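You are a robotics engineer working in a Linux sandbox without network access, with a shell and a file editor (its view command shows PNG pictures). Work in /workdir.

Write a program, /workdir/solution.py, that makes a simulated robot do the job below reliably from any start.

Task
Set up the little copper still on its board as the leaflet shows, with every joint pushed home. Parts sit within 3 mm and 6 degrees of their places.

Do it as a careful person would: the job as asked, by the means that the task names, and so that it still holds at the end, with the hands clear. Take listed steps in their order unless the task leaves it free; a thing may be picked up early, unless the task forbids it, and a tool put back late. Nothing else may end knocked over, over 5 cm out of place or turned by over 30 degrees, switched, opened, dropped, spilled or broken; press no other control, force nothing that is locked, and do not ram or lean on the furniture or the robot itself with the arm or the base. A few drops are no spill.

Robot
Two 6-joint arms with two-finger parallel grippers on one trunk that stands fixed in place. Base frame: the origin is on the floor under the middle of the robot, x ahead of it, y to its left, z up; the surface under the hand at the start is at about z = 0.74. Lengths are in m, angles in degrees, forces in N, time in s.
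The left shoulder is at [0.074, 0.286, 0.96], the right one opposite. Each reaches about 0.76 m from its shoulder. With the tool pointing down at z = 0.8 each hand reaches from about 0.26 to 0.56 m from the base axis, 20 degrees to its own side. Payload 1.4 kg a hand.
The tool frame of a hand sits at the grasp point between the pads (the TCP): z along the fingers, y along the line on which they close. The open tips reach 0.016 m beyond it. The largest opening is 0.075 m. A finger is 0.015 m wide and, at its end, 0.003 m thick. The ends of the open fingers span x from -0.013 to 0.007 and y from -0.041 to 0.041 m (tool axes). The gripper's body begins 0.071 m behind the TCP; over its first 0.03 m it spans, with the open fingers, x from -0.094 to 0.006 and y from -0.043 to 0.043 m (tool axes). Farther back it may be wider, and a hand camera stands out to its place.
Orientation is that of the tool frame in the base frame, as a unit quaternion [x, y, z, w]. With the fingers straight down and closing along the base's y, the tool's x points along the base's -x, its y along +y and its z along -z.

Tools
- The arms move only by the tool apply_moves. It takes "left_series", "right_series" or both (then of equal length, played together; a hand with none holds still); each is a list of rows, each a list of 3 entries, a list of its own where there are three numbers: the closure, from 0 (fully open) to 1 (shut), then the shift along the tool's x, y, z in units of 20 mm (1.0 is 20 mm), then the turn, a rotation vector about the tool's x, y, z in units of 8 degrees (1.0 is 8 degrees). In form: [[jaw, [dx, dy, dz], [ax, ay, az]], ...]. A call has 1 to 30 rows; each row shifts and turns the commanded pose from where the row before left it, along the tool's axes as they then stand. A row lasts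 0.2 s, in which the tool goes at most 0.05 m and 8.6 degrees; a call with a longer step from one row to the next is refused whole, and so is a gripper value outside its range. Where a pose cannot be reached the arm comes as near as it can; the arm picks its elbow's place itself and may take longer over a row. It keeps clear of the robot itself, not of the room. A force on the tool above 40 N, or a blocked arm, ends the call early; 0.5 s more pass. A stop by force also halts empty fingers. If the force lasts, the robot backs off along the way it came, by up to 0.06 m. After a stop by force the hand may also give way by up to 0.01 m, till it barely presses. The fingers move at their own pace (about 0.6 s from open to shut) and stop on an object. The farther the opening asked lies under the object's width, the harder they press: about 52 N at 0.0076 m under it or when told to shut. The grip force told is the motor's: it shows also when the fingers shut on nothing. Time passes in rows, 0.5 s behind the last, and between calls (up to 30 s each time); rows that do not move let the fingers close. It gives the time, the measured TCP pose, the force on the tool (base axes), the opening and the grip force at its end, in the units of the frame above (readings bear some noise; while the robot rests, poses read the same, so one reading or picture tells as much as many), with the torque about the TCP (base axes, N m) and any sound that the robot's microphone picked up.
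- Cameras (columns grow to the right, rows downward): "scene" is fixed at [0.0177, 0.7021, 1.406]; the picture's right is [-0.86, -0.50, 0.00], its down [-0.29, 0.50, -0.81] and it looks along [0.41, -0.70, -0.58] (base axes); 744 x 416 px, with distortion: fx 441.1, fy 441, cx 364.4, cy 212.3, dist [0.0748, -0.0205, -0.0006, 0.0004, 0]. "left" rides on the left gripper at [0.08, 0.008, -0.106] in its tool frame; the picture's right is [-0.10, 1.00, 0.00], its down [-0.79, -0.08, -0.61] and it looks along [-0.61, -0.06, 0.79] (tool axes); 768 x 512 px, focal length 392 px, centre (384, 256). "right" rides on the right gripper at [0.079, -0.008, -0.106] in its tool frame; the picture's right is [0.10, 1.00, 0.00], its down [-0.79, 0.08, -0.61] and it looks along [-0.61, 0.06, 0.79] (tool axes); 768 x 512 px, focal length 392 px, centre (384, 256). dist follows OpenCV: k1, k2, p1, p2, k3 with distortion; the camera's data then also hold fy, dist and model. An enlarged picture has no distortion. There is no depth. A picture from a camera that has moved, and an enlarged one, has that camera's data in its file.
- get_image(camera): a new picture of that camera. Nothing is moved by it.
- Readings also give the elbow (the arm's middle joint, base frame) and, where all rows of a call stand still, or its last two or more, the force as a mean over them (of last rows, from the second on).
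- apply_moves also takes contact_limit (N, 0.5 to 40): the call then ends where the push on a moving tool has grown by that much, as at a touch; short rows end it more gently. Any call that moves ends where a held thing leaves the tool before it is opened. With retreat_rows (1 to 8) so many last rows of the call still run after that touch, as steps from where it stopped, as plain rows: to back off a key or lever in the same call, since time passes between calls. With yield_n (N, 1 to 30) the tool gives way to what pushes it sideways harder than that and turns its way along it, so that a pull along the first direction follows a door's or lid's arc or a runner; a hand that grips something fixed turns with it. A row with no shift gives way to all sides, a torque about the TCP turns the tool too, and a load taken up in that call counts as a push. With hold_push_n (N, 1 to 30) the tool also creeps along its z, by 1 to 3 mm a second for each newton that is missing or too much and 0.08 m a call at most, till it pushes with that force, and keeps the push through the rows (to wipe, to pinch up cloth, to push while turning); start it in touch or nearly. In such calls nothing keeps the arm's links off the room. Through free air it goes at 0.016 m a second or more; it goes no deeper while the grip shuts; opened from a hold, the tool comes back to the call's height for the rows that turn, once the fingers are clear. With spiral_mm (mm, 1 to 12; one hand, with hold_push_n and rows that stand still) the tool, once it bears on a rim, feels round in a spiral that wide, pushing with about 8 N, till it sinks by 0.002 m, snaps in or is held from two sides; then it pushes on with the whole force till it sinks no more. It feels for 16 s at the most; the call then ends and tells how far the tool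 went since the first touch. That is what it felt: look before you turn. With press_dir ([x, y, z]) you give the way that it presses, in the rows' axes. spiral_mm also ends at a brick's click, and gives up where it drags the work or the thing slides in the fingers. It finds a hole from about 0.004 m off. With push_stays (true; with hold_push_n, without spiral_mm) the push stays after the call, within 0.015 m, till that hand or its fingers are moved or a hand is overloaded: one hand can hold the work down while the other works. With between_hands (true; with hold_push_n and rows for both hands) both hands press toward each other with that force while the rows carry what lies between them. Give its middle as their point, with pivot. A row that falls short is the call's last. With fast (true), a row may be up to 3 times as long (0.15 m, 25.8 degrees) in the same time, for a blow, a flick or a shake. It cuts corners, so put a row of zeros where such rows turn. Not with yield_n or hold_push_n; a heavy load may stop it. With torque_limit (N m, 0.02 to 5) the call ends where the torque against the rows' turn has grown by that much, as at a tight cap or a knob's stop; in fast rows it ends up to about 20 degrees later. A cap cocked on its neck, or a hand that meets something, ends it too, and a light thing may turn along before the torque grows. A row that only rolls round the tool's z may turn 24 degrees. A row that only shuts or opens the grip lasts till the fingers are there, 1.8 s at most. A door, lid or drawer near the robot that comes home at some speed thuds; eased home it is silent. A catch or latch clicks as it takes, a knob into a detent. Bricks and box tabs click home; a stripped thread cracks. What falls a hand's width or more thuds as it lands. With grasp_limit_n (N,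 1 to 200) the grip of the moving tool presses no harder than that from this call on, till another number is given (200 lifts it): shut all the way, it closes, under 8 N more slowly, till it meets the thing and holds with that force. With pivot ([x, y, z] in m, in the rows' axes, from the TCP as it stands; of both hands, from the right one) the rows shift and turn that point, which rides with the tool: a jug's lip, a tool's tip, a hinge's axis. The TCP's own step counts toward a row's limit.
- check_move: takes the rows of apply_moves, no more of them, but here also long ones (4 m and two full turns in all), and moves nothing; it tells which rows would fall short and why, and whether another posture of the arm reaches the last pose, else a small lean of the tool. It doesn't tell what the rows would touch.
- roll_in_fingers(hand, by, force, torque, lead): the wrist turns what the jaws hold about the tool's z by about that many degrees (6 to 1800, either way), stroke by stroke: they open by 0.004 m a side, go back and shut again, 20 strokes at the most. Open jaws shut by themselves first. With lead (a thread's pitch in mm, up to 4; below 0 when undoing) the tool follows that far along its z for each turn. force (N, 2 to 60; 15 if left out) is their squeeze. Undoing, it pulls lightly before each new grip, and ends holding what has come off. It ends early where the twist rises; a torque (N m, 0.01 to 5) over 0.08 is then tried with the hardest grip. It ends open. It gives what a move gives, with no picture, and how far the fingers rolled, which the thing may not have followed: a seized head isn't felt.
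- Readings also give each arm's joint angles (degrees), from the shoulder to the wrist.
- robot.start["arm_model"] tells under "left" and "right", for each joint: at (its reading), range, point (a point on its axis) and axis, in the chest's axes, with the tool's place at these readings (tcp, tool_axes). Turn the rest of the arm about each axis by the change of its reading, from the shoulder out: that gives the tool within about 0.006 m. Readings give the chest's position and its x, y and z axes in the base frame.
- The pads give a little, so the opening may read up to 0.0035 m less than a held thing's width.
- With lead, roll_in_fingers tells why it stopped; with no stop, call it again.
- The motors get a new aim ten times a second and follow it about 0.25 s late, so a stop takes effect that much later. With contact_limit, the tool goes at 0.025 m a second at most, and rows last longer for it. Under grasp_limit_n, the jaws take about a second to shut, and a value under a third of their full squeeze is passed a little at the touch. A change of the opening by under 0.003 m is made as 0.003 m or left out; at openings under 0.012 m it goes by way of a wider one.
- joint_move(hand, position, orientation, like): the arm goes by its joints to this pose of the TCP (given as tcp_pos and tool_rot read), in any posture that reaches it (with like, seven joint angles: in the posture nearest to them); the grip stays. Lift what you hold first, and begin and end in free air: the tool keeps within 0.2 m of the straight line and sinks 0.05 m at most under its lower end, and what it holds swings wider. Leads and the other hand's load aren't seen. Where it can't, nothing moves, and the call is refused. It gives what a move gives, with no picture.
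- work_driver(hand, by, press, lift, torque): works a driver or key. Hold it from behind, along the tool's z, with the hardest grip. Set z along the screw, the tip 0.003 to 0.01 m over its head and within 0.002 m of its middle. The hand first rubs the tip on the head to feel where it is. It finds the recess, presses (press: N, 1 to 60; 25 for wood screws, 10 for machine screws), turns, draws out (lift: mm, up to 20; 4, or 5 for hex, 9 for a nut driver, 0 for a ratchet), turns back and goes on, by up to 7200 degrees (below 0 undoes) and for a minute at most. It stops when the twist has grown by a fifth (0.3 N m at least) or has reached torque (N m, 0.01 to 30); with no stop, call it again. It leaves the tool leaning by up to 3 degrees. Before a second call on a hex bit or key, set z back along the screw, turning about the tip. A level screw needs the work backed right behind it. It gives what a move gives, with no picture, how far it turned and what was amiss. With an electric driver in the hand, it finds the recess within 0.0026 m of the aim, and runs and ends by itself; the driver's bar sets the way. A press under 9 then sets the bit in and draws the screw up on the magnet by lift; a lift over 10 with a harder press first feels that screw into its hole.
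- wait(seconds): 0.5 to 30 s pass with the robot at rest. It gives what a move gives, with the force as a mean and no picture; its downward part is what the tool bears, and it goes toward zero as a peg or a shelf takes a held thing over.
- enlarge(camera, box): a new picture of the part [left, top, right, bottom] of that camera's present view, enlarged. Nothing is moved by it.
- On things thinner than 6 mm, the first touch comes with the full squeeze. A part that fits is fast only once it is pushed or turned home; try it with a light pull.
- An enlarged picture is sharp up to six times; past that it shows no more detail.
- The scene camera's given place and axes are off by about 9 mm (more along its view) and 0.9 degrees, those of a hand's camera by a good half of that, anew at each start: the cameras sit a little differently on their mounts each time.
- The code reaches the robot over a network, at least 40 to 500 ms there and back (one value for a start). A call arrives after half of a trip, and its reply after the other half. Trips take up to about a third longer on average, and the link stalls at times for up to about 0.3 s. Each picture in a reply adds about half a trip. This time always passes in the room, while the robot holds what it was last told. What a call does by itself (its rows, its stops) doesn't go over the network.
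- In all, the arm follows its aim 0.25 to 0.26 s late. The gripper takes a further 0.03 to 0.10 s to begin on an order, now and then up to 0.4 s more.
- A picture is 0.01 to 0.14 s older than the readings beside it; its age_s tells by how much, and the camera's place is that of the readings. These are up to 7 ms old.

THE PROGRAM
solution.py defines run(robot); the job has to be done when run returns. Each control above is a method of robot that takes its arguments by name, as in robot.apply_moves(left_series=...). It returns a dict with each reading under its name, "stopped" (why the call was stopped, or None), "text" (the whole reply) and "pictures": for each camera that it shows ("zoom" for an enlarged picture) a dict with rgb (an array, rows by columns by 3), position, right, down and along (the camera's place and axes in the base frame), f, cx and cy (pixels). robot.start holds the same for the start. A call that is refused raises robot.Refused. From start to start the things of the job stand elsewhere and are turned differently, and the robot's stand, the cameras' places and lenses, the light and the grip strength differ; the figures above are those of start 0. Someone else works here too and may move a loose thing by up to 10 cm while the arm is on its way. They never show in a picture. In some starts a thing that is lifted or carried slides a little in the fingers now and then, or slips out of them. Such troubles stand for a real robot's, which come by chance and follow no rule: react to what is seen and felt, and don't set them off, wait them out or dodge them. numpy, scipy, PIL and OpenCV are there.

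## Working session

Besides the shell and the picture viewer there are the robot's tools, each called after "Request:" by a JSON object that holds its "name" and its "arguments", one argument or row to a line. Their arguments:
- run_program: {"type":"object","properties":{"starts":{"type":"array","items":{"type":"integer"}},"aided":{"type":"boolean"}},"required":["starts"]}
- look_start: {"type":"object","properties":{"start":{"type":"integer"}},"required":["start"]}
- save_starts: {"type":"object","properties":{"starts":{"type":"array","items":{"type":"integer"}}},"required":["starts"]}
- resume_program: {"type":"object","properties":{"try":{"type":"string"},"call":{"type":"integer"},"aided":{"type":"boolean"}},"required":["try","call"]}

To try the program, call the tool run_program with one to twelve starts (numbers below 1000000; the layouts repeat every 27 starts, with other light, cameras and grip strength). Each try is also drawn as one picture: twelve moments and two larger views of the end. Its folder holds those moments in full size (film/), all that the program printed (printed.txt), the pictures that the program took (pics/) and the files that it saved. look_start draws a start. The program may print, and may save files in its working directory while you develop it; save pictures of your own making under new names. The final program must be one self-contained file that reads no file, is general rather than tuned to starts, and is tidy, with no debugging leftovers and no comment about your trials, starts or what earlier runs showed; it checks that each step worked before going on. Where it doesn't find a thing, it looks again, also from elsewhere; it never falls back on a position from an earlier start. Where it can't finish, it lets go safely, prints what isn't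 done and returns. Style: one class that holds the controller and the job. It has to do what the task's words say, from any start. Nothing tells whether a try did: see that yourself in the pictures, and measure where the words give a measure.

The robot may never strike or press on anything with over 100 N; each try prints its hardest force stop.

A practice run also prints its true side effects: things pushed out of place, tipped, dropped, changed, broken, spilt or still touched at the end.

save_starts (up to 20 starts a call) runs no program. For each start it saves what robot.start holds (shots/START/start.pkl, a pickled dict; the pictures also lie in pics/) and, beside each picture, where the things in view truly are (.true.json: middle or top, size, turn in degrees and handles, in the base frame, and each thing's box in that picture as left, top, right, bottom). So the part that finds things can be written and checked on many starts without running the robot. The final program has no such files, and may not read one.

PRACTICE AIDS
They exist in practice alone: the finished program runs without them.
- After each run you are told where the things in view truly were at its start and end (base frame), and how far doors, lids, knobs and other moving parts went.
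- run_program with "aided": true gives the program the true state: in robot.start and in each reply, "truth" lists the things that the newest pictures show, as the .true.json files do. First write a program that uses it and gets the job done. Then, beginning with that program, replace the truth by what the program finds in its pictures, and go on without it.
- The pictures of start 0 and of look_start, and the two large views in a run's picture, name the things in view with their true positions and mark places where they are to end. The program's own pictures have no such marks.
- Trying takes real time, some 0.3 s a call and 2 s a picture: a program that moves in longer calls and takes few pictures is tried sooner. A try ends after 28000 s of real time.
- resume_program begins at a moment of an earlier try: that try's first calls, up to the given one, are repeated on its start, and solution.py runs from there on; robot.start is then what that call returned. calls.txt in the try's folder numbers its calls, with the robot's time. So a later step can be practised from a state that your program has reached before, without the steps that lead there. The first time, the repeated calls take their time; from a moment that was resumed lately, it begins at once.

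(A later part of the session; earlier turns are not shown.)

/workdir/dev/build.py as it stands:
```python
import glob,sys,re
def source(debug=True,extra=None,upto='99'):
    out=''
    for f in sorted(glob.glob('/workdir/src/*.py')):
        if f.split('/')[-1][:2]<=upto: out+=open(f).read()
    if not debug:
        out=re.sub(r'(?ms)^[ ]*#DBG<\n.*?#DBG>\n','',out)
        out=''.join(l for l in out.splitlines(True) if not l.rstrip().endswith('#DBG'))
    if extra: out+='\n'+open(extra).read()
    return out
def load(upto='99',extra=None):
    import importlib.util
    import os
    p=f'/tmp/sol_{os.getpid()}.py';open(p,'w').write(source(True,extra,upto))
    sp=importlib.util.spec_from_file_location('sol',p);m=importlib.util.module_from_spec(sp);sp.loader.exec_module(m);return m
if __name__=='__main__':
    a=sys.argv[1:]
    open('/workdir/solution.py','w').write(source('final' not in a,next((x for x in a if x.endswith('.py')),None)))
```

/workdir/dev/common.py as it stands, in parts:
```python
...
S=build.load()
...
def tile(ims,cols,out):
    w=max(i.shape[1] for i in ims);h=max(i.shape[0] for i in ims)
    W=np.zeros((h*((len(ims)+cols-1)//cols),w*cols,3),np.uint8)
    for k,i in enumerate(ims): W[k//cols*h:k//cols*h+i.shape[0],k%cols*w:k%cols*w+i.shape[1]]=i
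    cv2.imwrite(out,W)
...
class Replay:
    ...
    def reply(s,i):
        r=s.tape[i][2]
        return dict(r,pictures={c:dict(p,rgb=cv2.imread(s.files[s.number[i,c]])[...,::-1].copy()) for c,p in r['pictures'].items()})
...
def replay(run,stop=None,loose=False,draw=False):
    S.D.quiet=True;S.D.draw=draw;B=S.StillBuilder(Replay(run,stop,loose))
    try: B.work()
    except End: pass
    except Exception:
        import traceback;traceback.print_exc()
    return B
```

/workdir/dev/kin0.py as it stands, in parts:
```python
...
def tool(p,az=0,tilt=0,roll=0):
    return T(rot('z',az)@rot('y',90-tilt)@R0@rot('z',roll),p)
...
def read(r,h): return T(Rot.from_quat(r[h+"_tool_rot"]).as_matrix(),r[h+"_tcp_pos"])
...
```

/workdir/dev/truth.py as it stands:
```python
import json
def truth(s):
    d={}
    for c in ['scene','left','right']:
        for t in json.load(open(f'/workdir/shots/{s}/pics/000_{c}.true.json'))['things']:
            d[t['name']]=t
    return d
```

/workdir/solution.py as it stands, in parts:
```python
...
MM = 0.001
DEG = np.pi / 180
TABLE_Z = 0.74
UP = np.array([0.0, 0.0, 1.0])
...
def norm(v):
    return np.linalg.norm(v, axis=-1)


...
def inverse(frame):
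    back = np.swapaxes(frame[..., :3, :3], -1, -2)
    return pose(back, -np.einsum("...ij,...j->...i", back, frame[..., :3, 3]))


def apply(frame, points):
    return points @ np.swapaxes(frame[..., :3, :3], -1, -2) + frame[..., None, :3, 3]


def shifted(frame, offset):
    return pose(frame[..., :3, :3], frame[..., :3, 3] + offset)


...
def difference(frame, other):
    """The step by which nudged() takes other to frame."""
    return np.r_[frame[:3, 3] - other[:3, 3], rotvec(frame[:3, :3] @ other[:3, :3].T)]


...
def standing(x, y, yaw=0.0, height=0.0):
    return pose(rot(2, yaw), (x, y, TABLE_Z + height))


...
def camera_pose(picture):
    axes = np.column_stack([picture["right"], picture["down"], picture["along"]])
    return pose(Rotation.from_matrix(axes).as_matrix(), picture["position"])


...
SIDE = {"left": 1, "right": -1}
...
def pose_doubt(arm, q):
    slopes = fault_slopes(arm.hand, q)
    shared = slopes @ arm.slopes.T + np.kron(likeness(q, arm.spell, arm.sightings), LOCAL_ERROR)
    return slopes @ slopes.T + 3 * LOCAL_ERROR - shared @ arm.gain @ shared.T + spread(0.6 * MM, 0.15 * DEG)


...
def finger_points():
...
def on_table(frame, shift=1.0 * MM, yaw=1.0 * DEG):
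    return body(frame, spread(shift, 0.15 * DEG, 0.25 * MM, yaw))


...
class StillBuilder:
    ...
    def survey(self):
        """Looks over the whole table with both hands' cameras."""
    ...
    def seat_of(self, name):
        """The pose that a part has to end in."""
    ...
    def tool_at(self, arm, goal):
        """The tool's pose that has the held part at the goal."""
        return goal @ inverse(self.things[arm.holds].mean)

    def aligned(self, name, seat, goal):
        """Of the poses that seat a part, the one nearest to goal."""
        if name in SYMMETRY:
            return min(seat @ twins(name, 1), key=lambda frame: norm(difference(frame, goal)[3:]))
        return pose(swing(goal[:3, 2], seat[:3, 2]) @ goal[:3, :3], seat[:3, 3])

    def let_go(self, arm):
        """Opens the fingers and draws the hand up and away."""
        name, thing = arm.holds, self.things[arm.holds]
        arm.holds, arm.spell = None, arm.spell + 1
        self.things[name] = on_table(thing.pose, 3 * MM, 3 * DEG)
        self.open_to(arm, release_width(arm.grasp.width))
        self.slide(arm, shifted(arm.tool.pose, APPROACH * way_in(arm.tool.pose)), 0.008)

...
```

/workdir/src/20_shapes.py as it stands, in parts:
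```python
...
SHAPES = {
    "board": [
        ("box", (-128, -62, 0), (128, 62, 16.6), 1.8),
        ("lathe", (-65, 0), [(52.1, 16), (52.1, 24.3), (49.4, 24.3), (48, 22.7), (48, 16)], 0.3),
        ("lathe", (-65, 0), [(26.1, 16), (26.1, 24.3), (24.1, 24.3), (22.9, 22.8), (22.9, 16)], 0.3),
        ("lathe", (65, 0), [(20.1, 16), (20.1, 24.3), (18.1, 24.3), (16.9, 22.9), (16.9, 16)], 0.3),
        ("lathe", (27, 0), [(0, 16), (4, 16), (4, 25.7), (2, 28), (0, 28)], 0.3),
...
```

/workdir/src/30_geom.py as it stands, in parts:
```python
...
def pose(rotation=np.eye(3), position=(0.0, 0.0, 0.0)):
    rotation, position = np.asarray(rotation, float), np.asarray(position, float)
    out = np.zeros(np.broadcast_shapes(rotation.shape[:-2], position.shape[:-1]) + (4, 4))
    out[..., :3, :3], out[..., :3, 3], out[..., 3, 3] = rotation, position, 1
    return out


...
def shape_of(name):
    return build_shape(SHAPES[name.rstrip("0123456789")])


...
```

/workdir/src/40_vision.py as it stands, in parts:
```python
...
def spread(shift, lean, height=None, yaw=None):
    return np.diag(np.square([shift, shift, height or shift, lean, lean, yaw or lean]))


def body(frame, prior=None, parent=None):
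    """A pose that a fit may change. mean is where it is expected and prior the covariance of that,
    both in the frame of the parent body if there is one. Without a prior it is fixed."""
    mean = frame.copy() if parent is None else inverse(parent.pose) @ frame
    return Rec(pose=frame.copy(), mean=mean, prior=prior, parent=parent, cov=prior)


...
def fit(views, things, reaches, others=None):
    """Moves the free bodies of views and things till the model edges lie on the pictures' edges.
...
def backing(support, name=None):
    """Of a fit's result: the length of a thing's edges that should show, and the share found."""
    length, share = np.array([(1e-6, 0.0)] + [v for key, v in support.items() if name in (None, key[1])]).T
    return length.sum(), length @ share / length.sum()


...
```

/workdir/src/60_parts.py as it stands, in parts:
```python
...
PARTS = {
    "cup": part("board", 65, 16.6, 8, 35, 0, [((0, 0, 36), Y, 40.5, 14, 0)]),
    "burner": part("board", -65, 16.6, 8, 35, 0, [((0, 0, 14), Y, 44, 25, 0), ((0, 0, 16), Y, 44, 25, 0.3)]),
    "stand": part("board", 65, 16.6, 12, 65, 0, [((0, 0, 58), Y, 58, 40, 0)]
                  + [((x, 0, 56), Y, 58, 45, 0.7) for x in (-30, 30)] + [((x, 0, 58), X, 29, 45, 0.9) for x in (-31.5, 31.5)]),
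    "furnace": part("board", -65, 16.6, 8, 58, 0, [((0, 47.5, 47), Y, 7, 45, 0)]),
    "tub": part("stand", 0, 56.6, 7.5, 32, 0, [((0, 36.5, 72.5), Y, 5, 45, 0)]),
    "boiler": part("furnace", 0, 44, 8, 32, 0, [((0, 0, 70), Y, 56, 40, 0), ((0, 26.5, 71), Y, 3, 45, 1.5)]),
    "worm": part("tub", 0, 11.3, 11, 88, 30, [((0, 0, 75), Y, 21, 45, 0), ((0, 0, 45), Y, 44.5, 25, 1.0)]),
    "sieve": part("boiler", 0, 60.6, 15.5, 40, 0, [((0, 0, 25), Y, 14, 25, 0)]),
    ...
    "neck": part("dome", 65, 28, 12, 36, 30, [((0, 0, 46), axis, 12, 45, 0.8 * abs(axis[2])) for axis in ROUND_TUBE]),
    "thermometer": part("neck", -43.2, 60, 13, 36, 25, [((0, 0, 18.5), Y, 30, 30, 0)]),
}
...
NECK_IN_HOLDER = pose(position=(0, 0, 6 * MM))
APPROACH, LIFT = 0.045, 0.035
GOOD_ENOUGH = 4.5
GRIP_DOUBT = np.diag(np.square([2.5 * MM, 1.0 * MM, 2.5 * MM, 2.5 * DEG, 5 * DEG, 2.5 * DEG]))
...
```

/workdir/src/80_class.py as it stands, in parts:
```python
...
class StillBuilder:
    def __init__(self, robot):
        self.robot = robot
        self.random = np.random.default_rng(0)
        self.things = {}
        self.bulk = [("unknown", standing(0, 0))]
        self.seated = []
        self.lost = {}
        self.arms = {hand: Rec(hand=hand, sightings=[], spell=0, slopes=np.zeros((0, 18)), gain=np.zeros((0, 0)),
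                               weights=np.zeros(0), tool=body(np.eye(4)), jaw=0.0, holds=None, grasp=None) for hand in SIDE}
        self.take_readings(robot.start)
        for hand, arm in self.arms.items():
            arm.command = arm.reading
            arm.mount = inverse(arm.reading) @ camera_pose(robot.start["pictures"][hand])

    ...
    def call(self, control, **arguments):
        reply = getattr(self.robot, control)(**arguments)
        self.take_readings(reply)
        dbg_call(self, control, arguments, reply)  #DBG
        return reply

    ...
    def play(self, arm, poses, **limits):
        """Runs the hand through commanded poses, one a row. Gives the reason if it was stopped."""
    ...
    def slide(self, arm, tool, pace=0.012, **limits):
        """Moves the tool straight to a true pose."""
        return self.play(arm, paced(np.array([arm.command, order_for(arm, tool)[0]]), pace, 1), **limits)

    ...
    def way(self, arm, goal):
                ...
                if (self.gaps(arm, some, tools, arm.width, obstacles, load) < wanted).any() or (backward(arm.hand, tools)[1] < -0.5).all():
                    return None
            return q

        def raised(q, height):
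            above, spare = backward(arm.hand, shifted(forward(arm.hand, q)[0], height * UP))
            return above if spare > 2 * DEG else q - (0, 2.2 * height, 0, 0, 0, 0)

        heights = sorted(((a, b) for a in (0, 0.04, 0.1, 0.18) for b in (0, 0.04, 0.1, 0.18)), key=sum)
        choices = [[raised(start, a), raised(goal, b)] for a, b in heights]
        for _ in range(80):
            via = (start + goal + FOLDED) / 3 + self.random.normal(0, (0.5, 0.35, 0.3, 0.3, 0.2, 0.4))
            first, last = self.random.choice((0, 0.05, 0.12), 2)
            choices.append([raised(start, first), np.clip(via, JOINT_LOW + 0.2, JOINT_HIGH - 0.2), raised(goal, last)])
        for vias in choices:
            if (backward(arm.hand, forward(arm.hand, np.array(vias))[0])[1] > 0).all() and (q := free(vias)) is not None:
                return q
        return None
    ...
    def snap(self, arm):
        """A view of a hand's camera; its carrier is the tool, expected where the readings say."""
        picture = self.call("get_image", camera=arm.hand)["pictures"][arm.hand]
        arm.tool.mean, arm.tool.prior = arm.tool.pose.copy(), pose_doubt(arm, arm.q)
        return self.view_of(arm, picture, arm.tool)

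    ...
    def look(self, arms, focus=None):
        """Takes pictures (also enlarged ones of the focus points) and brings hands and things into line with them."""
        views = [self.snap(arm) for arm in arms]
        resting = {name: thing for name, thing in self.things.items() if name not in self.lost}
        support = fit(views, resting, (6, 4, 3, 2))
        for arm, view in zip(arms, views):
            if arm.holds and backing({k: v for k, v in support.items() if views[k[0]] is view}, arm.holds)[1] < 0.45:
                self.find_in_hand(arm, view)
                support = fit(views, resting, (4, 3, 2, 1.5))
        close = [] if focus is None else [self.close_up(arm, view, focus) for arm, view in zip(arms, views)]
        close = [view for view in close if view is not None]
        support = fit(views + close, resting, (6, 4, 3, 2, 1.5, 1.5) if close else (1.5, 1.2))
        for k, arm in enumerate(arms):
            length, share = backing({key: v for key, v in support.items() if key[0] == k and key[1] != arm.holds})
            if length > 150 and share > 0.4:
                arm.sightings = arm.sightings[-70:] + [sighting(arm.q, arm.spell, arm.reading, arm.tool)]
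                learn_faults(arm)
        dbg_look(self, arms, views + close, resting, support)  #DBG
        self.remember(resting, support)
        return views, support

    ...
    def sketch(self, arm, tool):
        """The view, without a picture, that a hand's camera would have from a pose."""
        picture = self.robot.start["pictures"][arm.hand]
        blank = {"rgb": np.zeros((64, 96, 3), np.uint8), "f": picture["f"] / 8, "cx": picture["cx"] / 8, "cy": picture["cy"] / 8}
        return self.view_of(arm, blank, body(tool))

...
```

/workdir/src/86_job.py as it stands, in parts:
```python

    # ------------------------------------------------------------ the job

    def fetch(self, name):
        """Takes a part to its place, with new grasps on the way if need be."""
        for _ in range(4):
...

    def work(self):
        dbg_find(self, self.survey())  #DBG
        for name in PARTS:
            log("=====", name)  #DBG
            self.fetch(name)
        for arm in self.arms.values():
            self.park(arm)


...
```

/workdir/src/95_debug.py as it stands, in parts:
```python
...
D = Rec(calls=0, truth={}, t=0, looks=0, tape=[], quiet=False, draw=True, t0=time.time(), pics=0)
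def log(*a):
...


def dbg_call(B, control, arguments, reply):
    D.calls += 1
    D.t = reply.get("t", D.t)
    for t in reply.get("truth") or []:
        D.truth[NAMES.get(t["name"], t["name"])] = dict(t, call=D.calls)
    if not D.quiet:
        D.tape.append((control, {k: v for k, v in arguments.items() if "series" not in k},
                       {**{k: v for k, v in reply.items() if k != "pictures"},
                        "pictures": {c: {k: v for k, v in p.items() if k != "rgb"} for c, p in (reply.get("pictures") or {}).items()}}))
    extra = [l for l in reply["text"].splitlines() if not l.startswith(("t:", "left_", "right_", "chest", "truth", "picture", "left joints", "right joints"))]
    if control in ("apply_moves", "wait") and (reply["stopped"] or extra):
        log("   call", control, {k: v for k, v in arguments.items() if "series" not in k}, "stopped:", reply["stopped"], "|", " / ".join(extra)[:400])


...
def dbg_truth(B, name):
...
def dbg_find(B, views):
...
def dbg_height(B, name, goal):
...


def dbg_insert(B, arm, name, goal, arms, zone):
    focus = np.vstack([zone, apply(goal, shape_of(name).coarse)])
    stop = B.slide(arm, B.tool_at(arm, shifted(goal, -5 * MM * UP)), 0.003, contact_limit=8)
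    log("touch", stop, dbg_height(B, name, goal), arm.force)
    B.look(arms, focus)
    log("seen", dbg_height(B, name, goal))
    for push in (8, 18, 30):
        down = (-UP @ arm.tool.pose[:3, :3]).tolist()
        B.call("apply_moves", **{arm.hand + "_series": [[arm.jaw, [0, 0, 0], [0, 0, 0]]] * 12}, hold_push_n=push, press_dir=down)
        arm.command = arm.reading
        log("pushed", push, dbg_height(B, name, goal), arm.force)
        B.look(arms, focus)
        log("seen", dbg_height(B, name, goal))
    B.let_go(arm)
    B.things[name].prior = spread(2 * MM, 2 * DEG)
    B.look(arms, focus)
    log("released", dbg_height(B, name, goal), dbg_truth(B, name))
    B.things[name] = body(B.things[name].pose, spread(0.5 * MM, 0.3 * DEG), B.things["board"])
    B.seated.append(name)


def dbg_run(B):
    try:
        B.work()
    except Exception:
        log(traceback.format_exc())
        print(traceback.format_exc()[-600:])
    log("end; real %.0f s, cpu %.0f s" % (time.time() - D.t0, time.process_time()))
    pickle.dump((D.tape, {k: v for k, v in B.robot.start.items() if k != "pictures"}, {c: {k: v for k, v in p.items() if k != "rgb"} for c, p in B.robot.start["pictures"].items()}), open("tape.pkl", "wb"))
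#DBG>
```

View /workdir/runs/011_start9/look016.jpg

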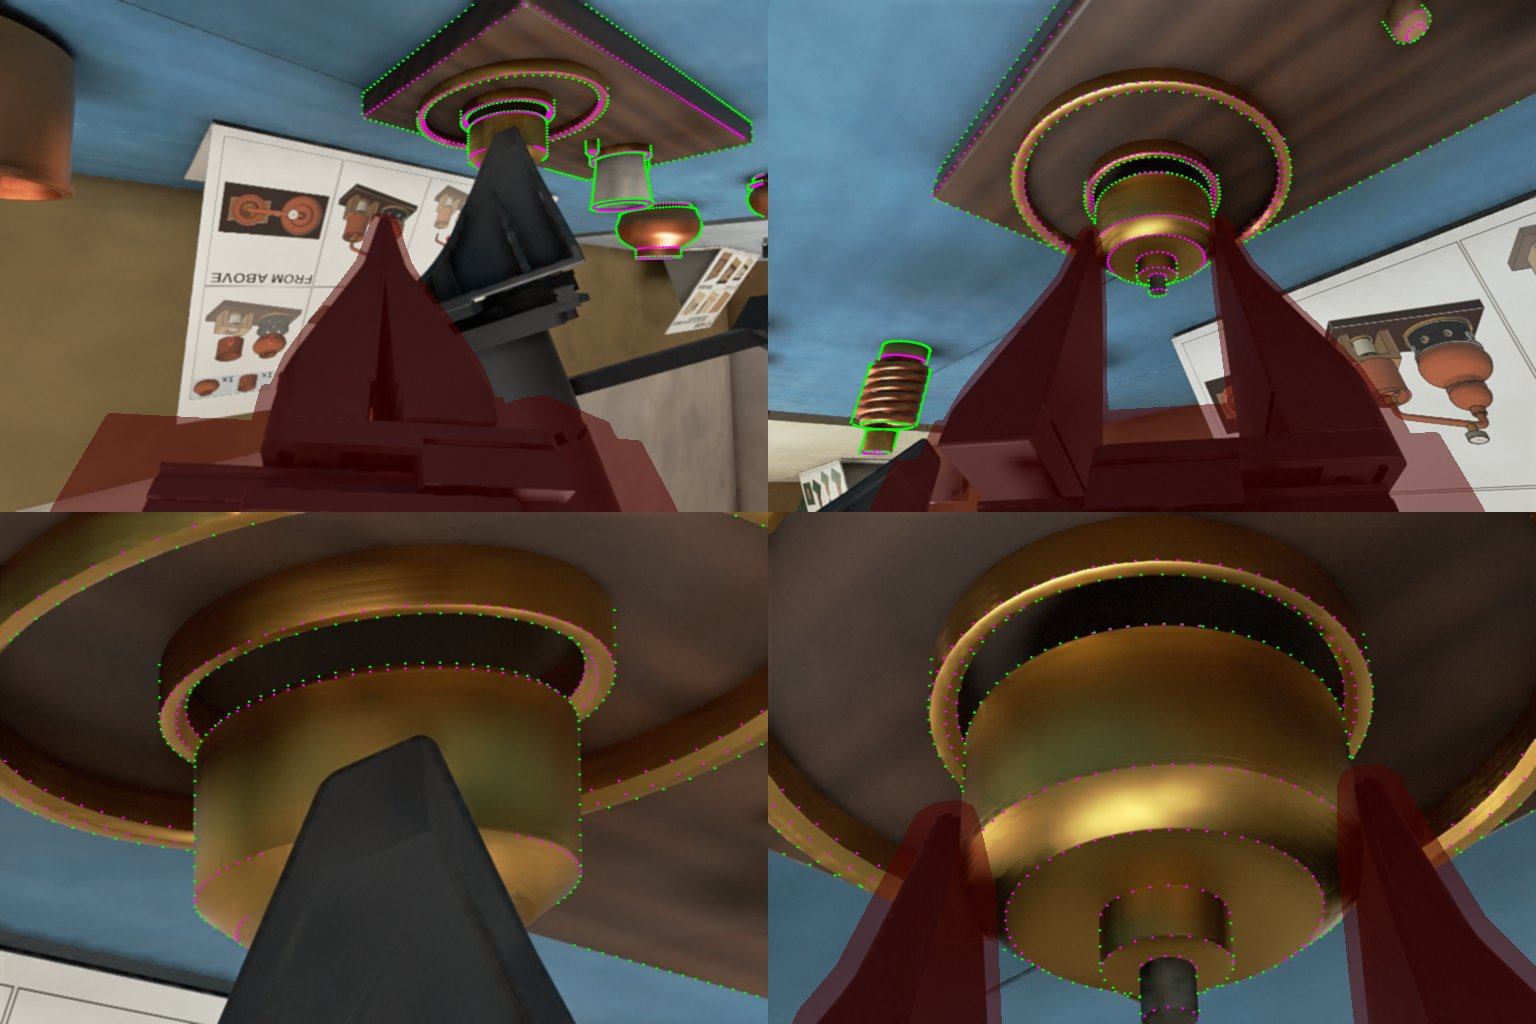

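View /workdir/runs/011_start9/look031.jpg

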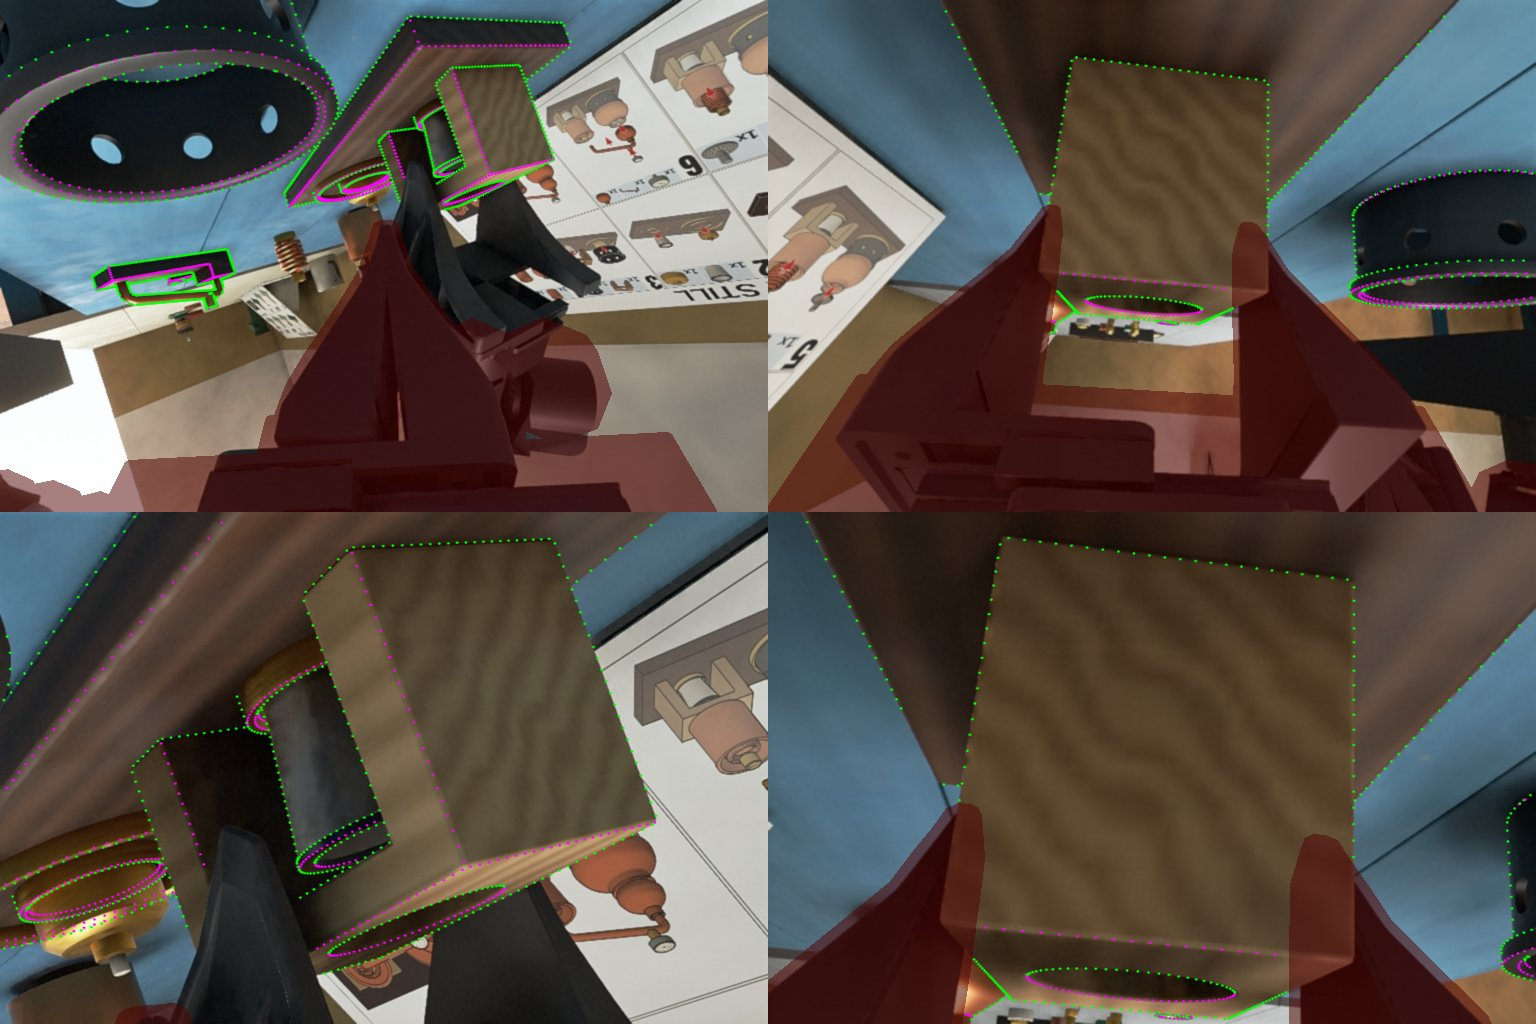

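```bash
cd /workdir && cat > dev/grab.py <<'EOF'
"""Replays a try and keeps the views and fitted things of each look."""
from common import *
import copy
def grab(run,keep=lambda n:True,stop=None):
    out=[];S.log=lambda *a:None
    def hook(B,arms,views,things,support):
        S.D.looks+=1
        if keep(S.D.looks):
            cars={}
            vs=[S.Rec(**{**vars(v),'grain':None,'carrier':cars.setdefault(id(v.carrier),S.body(v.carrier.pose,S.spread(.002,.5*S.DEG)))}) for v in views]
            out.append((S.D.looks,vs,{n:b.pose.copy() for n,b in things.items()}))
    S.dbg_look=hook;cwd=os.getcwd();os.chdir('/tmp');replay(run,stop);os.chdir(cwd)
    return out
EOF
cat > dev/t.py <<'EOF'
from common import *
d='runs/011_start9/pics/'
fs=sorted(glob.glob(d+'*zoom.png'));print(len(fs))
ims=[np.uint8(255*(cv2.imread(f)/255)**.6) for f in (fs[0],fs[1],fs[16],fs[-2])]
tile(ims,2,'pics/tmp.png')
EOF
python3 dev/t.py
```

```text
44
```

View /workdir/pics/tmp.png

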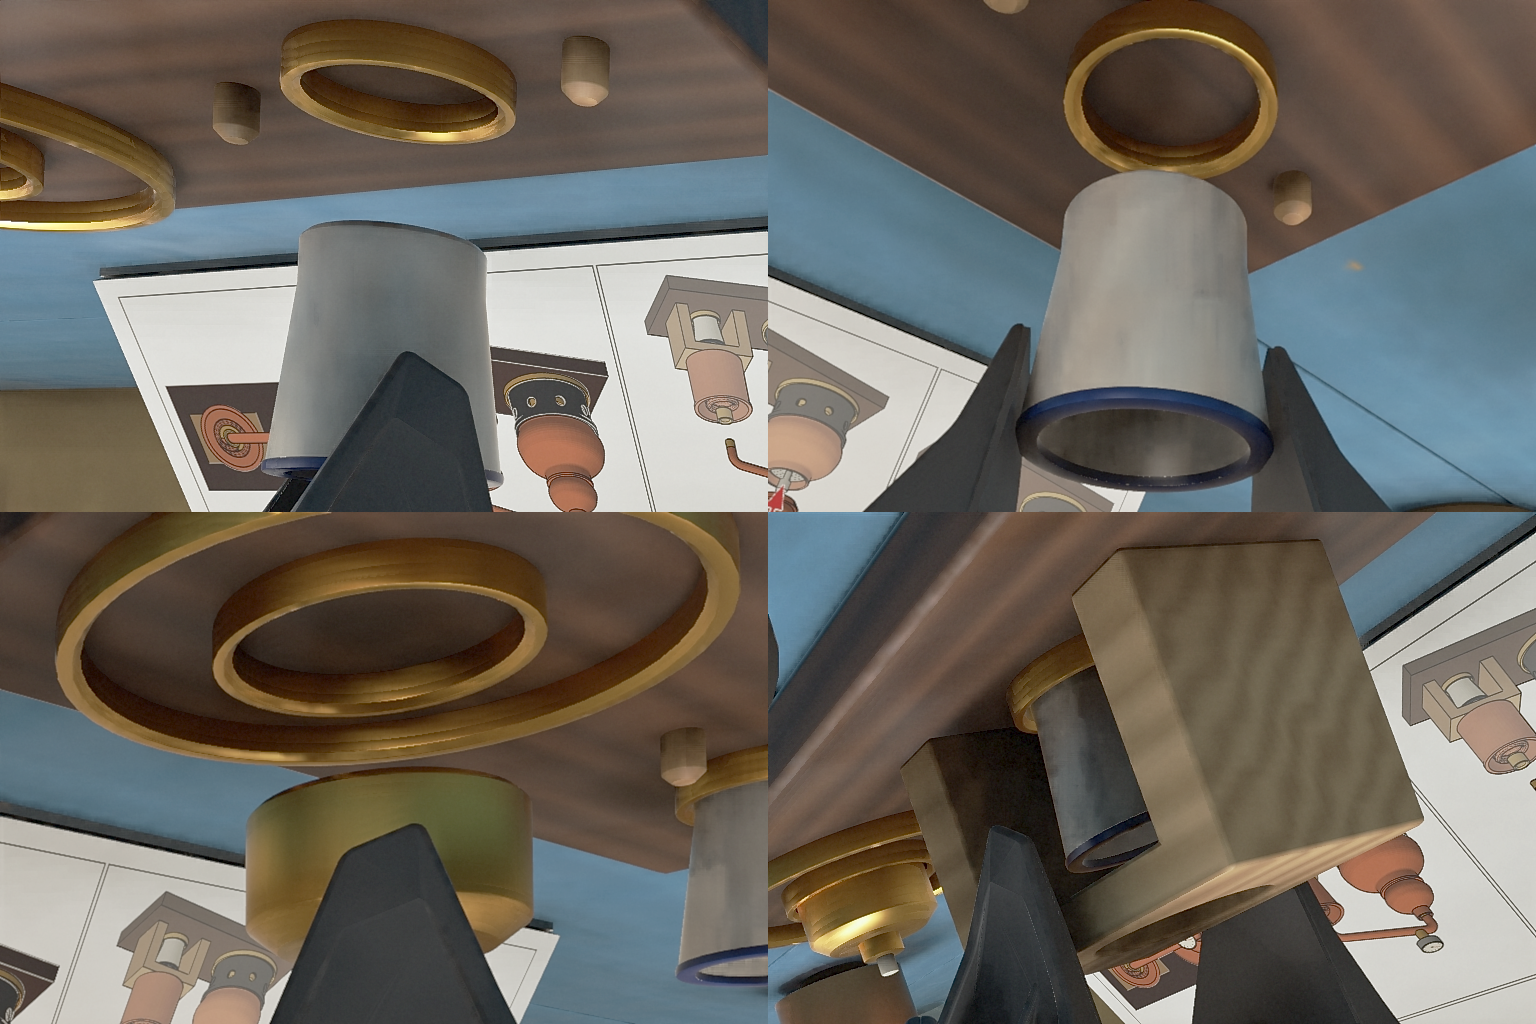

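```bash
cd /workdir && git status 2>/dev/null | head -1; cat > dev/t.py <<'EOF'
from grab import *
import importlib.util,shutil
L=grab('011',lambda n:n in(4,5,6,15,16,25,26,27))
def score(spec):
    S.SHAPES['board']=spec;S.shape_of.cache_clear();tot=np.zeros(2);zs=[]
    for k,vs,T in L:
        cars={};vs=[S.Rec(**{**vars(v),'carrier':cars.setdefault(id(v.carrier),S.body(v.carrier.pose,S.spread(.002,.5*S.DEG)))}) for v in vs]
        th={n:S.body(M,S.spread(.002,.5*S.DEG) if M[2,3]>.75 else S.spread(.002,.05*S.DEG,.0001,.01)) for n,M in T.items()}
        for n in th:
            if T[n][2,3]<.745 and n!='neck': th[n].mean[2,3]=.74
        sup=S.fit(vs,th,(4,3,2,1.5));l,s=S.backing(sup,'board');tot+=(l,l*s)
        zs.append((th['cup'].pose[2,3]-.74)*1000)
    return tot[0],tot[1]/tot[0],np.array(zs)
def spec(top,r,ch,ring=24.3):
    b=("box",(-128,-62,0),(128,62,top),r) if not ch else ("hull",[(sx*(128-d),sy*(62-d),z) for sx in(1,-1) for sy in(1,-1) for d,z in((0,0),(0,top-ch),(ch,top))],r)
    return [b]+[("lathe",c,[(o,top),(o,ring),(o-w,ring),(i,ring-1.5),(i,top)],.3) for c,o,w,i in(((-65,0),52.1,2.7,48),((-65,0),26.1,2,22.9),((65,0),20.1,2,16.9))]+[("lathe",(x,0),[(0,top),(4,top),(4,25.7),(2,28),(0,28)],.3) for x in(27,103)]
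for a in [(16.6,1.8,0),(18,2,0),(18,3,0),(18,4,0),(18,5,0),(18,.5,2),(18,.5,3),(18,3,0,25),(18,2,0,25),(18,1,0,25)]:
    print(a,score(spec(*a)))
EOF
python3 dev/t.py
```

```text
(16.6, 1.8, 0) (np.float64(38869.31346620164), np.float64(0.8107994251983128), array([49.69, 53.14, 27.43, 18.29, 18.15, 18.21, 18.31, 18.37]))
(18, 2, 0) (np.float64(38451.02494691697), np.float64(0.6984039426239379), array([50.16, 53.79, 27.87, 18.42, 18.4 , 18.85, 18.65, 18.64]))
(18, 3, 0) (np.float64(35159.60220486127), np.float64(0.7336052950799045), array([50.34, 53.77, 27.77, 18.49, 18.28, 18.87, 18.55, 18.57]))
(18, 4, 0) (np.float64(34217.09553873343), np.float64(0.7727048060138273), array([49.82, 53.29, 27.56, 18.47, 18.29, 18.74, 18.53, 18.67]))
(18, 5, 0) (np.float64(32493.657712149223), np.float64(0.781891317502478), array([49.6 , 53.01, 27.28, 18.38, 18.22, 18.52, 18.46, 18.6 ]))
(18, 0.5, 2) (np.float64(40960.0118625783), np.float64(0.6868571519494723), array([49.95, 53.37, 27.77, 18.61, 18.82, 18.83, 18.62, 18.68]))
(18, 0.5, 3) (np.float64(40760.96321926751), np.float64(0.725785202140117), array([49.71, 53.1 , 27.52, 18.62, 18.71, 18.78, 18.27, 18.32]))
(18, 3, 0, 25) (np.float64(35117.32113886039), np.float64(0.8230652852556093), array([50.37, 53.83, 28.06, 18.95, 18.75, 18.79, 18.91, 18.86]))
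(18, 2, 0, 25) (np.float64(38343.37334227395), np.float64(0.7788687903323109), array([50.5 , 53.92, 28.21, 19.06, 19.07, 19.09, 19.13, 19.03]))
(18, 1, 0, 25) (np.float64(38911.77476547157), np.float64(0.6739820069063409), array([50.61, 54.  , 28.25, 19.1 , 19.37, 19.39, 19.03, 19.01]))Traceback (most recent call last):
  File "/workdir/dev/common.py", line 53, in replay
    try: B.work()
         ~~~~~~^^
  File "/tmp/sol_2805.py", line 1639, in work
    self.fetch(name)
    ~~~~~~~~~~^^^^^^
  File "/tmp/sol_2805.py", line 1629, in fetch
    self.pick(name, plan)
    ~~~~~~~~~^^^^^^^^^^^^
  File "/tmp/sol_2805.py", line 1521, in pick
    self.travel(arm, shifted(tool, APPROACH * way_in(tool)))
    ~~~~~~~~~~~^^^^^^^^^^^^^^^^^^^^^^^^^^^^^^^^^^^^^^^^^^^^^
  File "/tmp/sol_2805.py", line 1218, in travel
    self.follow(arm, order_for(arm, tool)[1])
    ~~~~~~~~~~~^^^^^^^^^^^^^^^^^^^^^^^^^^^^^^
  File "/tmp/sol_2805.py", line 1224, in follow
    raise Trouble(f"no free way for the {arm.hand} hand")
sol.Trouble: no free way for the right hand
```

```bash
cd /workdir && python3 - <<'EOF'
s=open('dev/t.py').read()
s=s[:s.index('def spec')]+'''
def spec(top,r,ring,base,w=128,d=62,low=0):
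    b=("box",(-w,-d,low),(w,d,top),r)
    return [b]+[("lathe",c,[(o,base),(o,ring),(o-w,ring),(i,ring-1.5),(i,base)],.3) for c,o,w,i in(((-65,0),52.1,2.7,48),((-65,0),26.1,2,22.9),((65,0),20.1,2,16.9))]+[("lathe",(x,0),[(0,base),(4,base),(4,25.7),(2,28),(0,28)],.3) for x in(27,103)]
for a in [(16.6,1.8,24.3,18),(16.6,1.8,24,18),(16.2,1.8,24,18),(15.8,1.8,24,18),(15.8,1,24,18),(15.2,1,24,18),(16.2,1.8,24,18,128,62,-.5),(16.2,1.8,24,18,128,62,.5),(16.6,2.5,24,18)]:
    print(a,score(spec(*a)))
'''
open('dev/t.py','w').write(s)
EOF
python3 dev/t.py 2>/dev/null
```

```text
(16.6, 1.8, 24.3, 18) (np.float64(50534.14523354899), np.float64(0.7239968119273843), array([49.72, 53.15, 27.49, 18.35, 18.2 , 18.26, 18.33, 18.38]))
(16.6, 1.8, 24, 18) (np.float64(50723.46553649283), np.float64(0.6714646784296477), array([49.52, 52.99, 27.32, 18.11, 18.03, 18.18, 18.26, 18.3 ]))
(16.2, 1.8, 24, 18) (np.float64(50620.60611528149), np.float64(0.6636552933997935), array([49.35, 52.79, 27.11, 18.01, 17.87, 17.95, 18.05, 18.14]))
(15.8, 1.8, 24, 18) (np.float64(50539.52815063129), np.float64(0.6449355682240253), array([49.19, 52.63, 26.94, 17.95, 17.88, 17.85, 17.91, 18.06]))
(15.8, 1, 24, 18) (np.float64(50910.63558081779), np.float64(0.6539316396554471), array([49.37, 52.81, 27.08, 18.04, 17.95, 17.95, 18.09, 18.17]))
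(15.2, 1, 24, 18) (np.float64(50821.72725630013), np.float64(0.6139672855332635), array([49.17, 52.61, 26.92, 18.06, 17.94, 17.98, 17.91, 17.97]))
(16.2, 1.8, 24, 18, 128, 62, -0.5) (np.float64(50541.200645008335), np.float64(0.6591899610577571), array([49.39, 52.82, 27.14, 18.06, 17.95, 18.01, 18.08, 18.15]))
(16.2, 1.8, 24, 18, 128, 62, 0.5) (np.float64(50713.28731104838), np.float64(0.6556190317807393), array([49.39, 52.82, 27.03, 17.97, 17.84, 18.07, 18.07, 18.18]))
(16.6, 2.5, 24, 18) (np.float64(49121.38191981718), np.float64(0.6505103270520805), array([49.42, 52.84, 27.09, 18.02, 17.88, 18.06, 18.38, 18.17]))
```

```bash
cd /workdir && python3 - <<'EOF'
p='src/60_parts.py';s=open(p).read()
s=s.replace('65, 16.6, 8, 35','65, 18, 6.5, 35').replace('65, 16.6, 12, 65','65, 18, 10, 65').replace('-65, 16.6, 8, 58','-65, 18, 6.5, 58')
s=s.replace('Y, 40.5, 14, 0','Y, 40.5, 22, 0').replace('Y, 44, 25,','Y, 44, 35,').replace(', 45, ',', 60, ').replace('Y, 30, 30, 0','Y, 30, 60, 0').replace('(0, 0, 60), Y, 44.5','(0, 0, 45), Y, 44.5')
open(p,'w').write(s)
p='src/20_shapes.py';s=open(p).read()
s=s.replace('24.3), (49.4, 24.3)','24.5), (49.4, 24.5)').replace('24.3), (24.1, 24.3)','24.5), (24.1, 24.5)').replace('24.3), (18.1, 24.3)','24.5), (18.1, 24.5)')
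open(p,'w').write(s)

p='src/80_class.py';s=open(p).read()
s=s.replace('''jaw=0.0, holds=None, grasp=None) for hand in SIDE}''','''jaw=0.0, holds=None, grasp=None,
                               bears=False) for hand in SIDE}''')
s=s.replace('''        heights = sorted(((a, b) for a in (0, 0.04, 0.1, 0.18) for b in (0, 0.04, 0.1, 0.18)), key=sum)
''','''        lowest = [min(apply(tip, points)[:, 2].min() for points in (finger_points(), load) if points is not None) for tip in tips]
        clear = np.clip(np.minimum(TABLE_Z + CRUISE - np.array(lowest), norm(tips[1, :2, 3] - tips[0, :2, 3])), 0, None)
        lifts = [sorted({0, low, low / 2, low + 0.04, low + 0.1, low + 0.16}) for low in clear]
        heights = sorted(((a, b) for a in lifts[0] for b in lifts[1]),
                         key=lambda pair: sum(pair) + 9 * np.clip(clear - pair, 0, None).sum())
''')
s=s.replace('''        arm.tool.mean, arm.tool.prior = arm.tool.pose.copy(), pose_doubt(arm, arm.q)
''','''        arm.tool.mean, arm.tool.prior = arm.tool.pose.copy(), pose_doubt(arm, arm.q) + arm.bears * spread(2 * MM, 0.4 * DEG)
''')
s=s.replace("if length > 150 and share > 0.4:","if length > 150 and share > 0.4 and not arm.bears:")
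open(p,'w').write(s)
p='src/60_parts.py';s=open(p).read()
s=s.replace("APPROACH, LIFT = 0.045, 0.035","APPROACH, LIFT, CRUISE = 0.045, 0.035, 0.105")
open(p,'w').write(s)

p='src/95_debug.py';s=open(p).read()
s=s.replace('"left joints", "right joints"','"left joints", "right joints", "stops so far", "stopped in"')
s=s.replace('''"stopped:", reply["stopped"], "|"''','''"stopped:", (reply["stopped"] or "")[:110], "|"''')
a=s.index('def dbg_insert');b=s.index('def dbg_run')
s=s[:a]+'''def dbg_insert(B, arm, name, goal, arms, zone):
    focus = np.vstack([zone, apply(goal, shape_of(name).coarse)])
    stop = B.slide(arm, B.tool_at(arm, shifted(goal, -3 * MM * UP)), 0.003, contact_limit=5)
    log("touch", bool(stop), dbg_height(B, name, goal), arm.force)
    arm.bears = True
    B.things[name].prior = GRIP_DOUBT / 4
    B.look(arms, focus)
    log("seen", dbg_height(B, name, goal))
    if PARTS[name].push:
        first = arm.reading
        for k in range(12):
            target = shifted(arm.command, -2.5 * MM * UP)
            if B.play(arm, np.array([arm.command, target, target, target, target])):
                break
            r = D.tape[-1][2]
            B.call("get_image", camera=arms[0].hand)
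            d, e = difference(arm.command, arm.reading), difference(arm.reading, first)
            log("PUSH", k, "cmd-read", d[:3] * 1000, d[3:] / DEG, "moved", e[:3] * 1000, e[3:] / DEG, "F", arm.force, "M", r[arm.hand + "_moment"], dbg_truth(B, name))
            D.push.append((arm.hand, name, arm.command, arm.reading, arm.q, arm.force, r[arm.hand + "_moment"]))
            if norm(arm.force) > 33:
                break
        for k in range(3):
            B.play(arm, np.array([arm.command, arm.reading, arm.reading, arm.reading]))
            log("unload", arm.force, difference(arm.reading, first)[:3] * 1000)
        B.things[name].prior = GRIP_DOUBT
        B.look(arms, focus)
        log("seen", dbg_height(B, name, goal))
    arm.bears = False
    B.let_go(arm)
    B.things[name] = body(B.aligned(name, B.seat_of(name), goal), spread(1 * MM, 2 * DEG, 3 * MM), B.things[PARTS[name].base])
    B.look(arms, focus)
    log("released", dbg_height(B, name, goal), dbg_truth(B, name))
    B.things[name] = body(B.things[name].pose, spread(0.5 * MM, 0.3 * DEG), B.things[PARTS[name].base])
    B.seated.append(name)


def dbg_save(B, name):
    if not D.quiet:
        log("===== %s (resume at call %d)" % (name, D.calls))
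        pickle.dump(({k: v for k, v in vars(B).items() if k != "robot"}, D.truth, D.calls, D.looks), open("state_%s.pkl" % name, "wb"))


def dbg_resume(B):
    if "RESUME" not in globals():
        return False
    import base64, zlib
    state, D.truth, D.calls, D.looks = pickle.loads(zlib.decompress(base64.b64decode(RESUME)))
    vars(B).update(state)
    return True


'''+s[b:]
s=s.replace("pics=0)","pics=0, push=[])")
s=s.replace('''    log("end; real''','''    pickle.dump(D.push, open("push.pkl", "wb"))
    log("end; real''')
open(p,'w').write(s)

p='src/86_job.py';s=open(p).read()
s=s.replace('''        dbg_find(self, self.survey())  #DBG
        for name in PARTS:
            log("=====", name)  #DBG
            self.fetch(name)
''','''        dbg_resume(self) or dbg_find(self, self.survey())  #DBG
        for name in PARTS:
            if name not in self.seated:
                dbg_save(self, name)  #DBG
                for k in range(3):  #DBG
                    try:  #DBG
                        self.fetch(name)
                        break  #DBG
                    except Trouble as e:  #DBG
                        if "not where" not in str(e): raise  #DBG
                        t = D.truth[name]; self.lost.pop(name, None)  #DBG
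                        self.things[name] = on_table(standing(*t["centre"][:2], t["yaw"] * DEG))  #DBG
''')
open(p,'w').write(s)
p='src/80_class.py';s=open(p).read()
s=s.replace('''        picture = self.robot.start["pictures"][arm.hand]
        blank = {"rgb": np.zeros((64, 96, 3), np.uint8), "f": picture["f"] / 8, "cx": picture["cx"] / 8, "cy": picture["cy"] / 8}
''','''        blank = {"rgb": np.zeros((64, 96, 3), np.uint8), "f": arm.focal / 8, "cx": 48, "cy": 32}
''')
s=s.replace('''            arm.command = arm.reading
            arm.mount = inverse(arm.reading) @ camera_pose(robot.start["pictures"][hand])
''','''            arm.command = arm.reading
            picture = (robot.start["pictures"] or {}).get(hand)  #DBG
            if not picture: continue  #DBG
            picture = robot.start["pictures"][hand]
            arm.mount, arm.focal = inverse(arm.reading) @ camera_pose(picture), picture["f"]
''')
open(p,'w').write(s)
s=open('dev/build.py').read()
s=s.replace('''    open('/workdir/solution.py','w').write(source('final' not in a,next((x for x in a if x.endswith('.py')),None)))''','''    text=source('final' not in a,next((x for x in a if x.endswith('.py')),None))
    for x in a:
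        if x.endswith('.pkl'):
            import base64,zlib
            text+='\\nRESUME=%r\\n'%base64.b64encode(zlib.compress(open(x,'rb').read()))
    open('/workdir/solution.py','w').write(text)''')
open('dev/build.py','w').write(s)
EOF
grep -n "^    \"" src/60_parts.py | cut -c1-170; python3 dev/build.py
```

```text
6:    """A part sits at (x, 0, z) on its base, the last entry mm of its way in a socket, and comes in from over mm above.
9:    """
16:    "cup": part("board", 65, 18, 6.5, 35, 0, [((0, 0, 36), Y, 40.5, 22, 0)]),
17:    "burner": part("board", -65, 18, 6.5, 35, 0, [((0, 0, 14), Y, 44, 35, 0), ((0, 0, 16), Y, 44, 35, 0.3)]),
18:    "stand": part("board", 65, 18, 10, 65, 0, [((0, 0, 58), Y, 58, 40, 0)]
20:    "furnace": part("board", -65, 18, 6.5, 58, 0, [((0, 47.5, 47), Y, 7, 60, 0)]),
21:    "tub": part("stand", 0, 56.6, 7.5, 32, 0, [((0, 36.5, 72.5), Y, 5, 60, 0)]),
22:    "boiler": part("furnace", 0, 44, 8, 32, 0, [((0, 0, 70), Y, 56, 40, 0), ((0, 26.5, 71), Y, 3, 60, 1.5)]),
23:    "worm": part("tub", 0, 11.3, 11, 88, 30, [((0, 0, 75), Y, 21, 60, 0), ((0, 0, 45), Y, 44.5, 25, 1.0)]),
24:    "sieve": part("boiler", 0, 60.6, 15.5, 40, 0, [((0, 0, 25), Y, 14, 25, 0)]),
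25:    "dome": part("boiler", 0, 68, 8, 48, 30, [((0, 0, 55), Y, 21, 60, 0), ((0, 0, 24), Y, 60, 60, 0.6)]),
26:    "neck": part("dome", 65, 28, 12, 36, 30, [((0, 0, 46), axis, 12, 60, 0.8 * abs(axis[2])) for axis in ROUND_TUBE]),
27:    "thermometer": part("neck", -43.2, 60, 13, 36, 25, [((0, 0, 18.5), Y, 30, 60, 0)]),
39:    """The turns about its own axis that leave a part as it was; count of them if it is round."""
53:    """The tool poses, in a part's frame, in which the fingers hold it without touching it elsewhere."""
73:    """The poses, round the origin and at height 0, in which a part can lie on a table; upright comes first."""
85:    """The direction from which the open fingers come to a grasp: from above, along the pads."""
```

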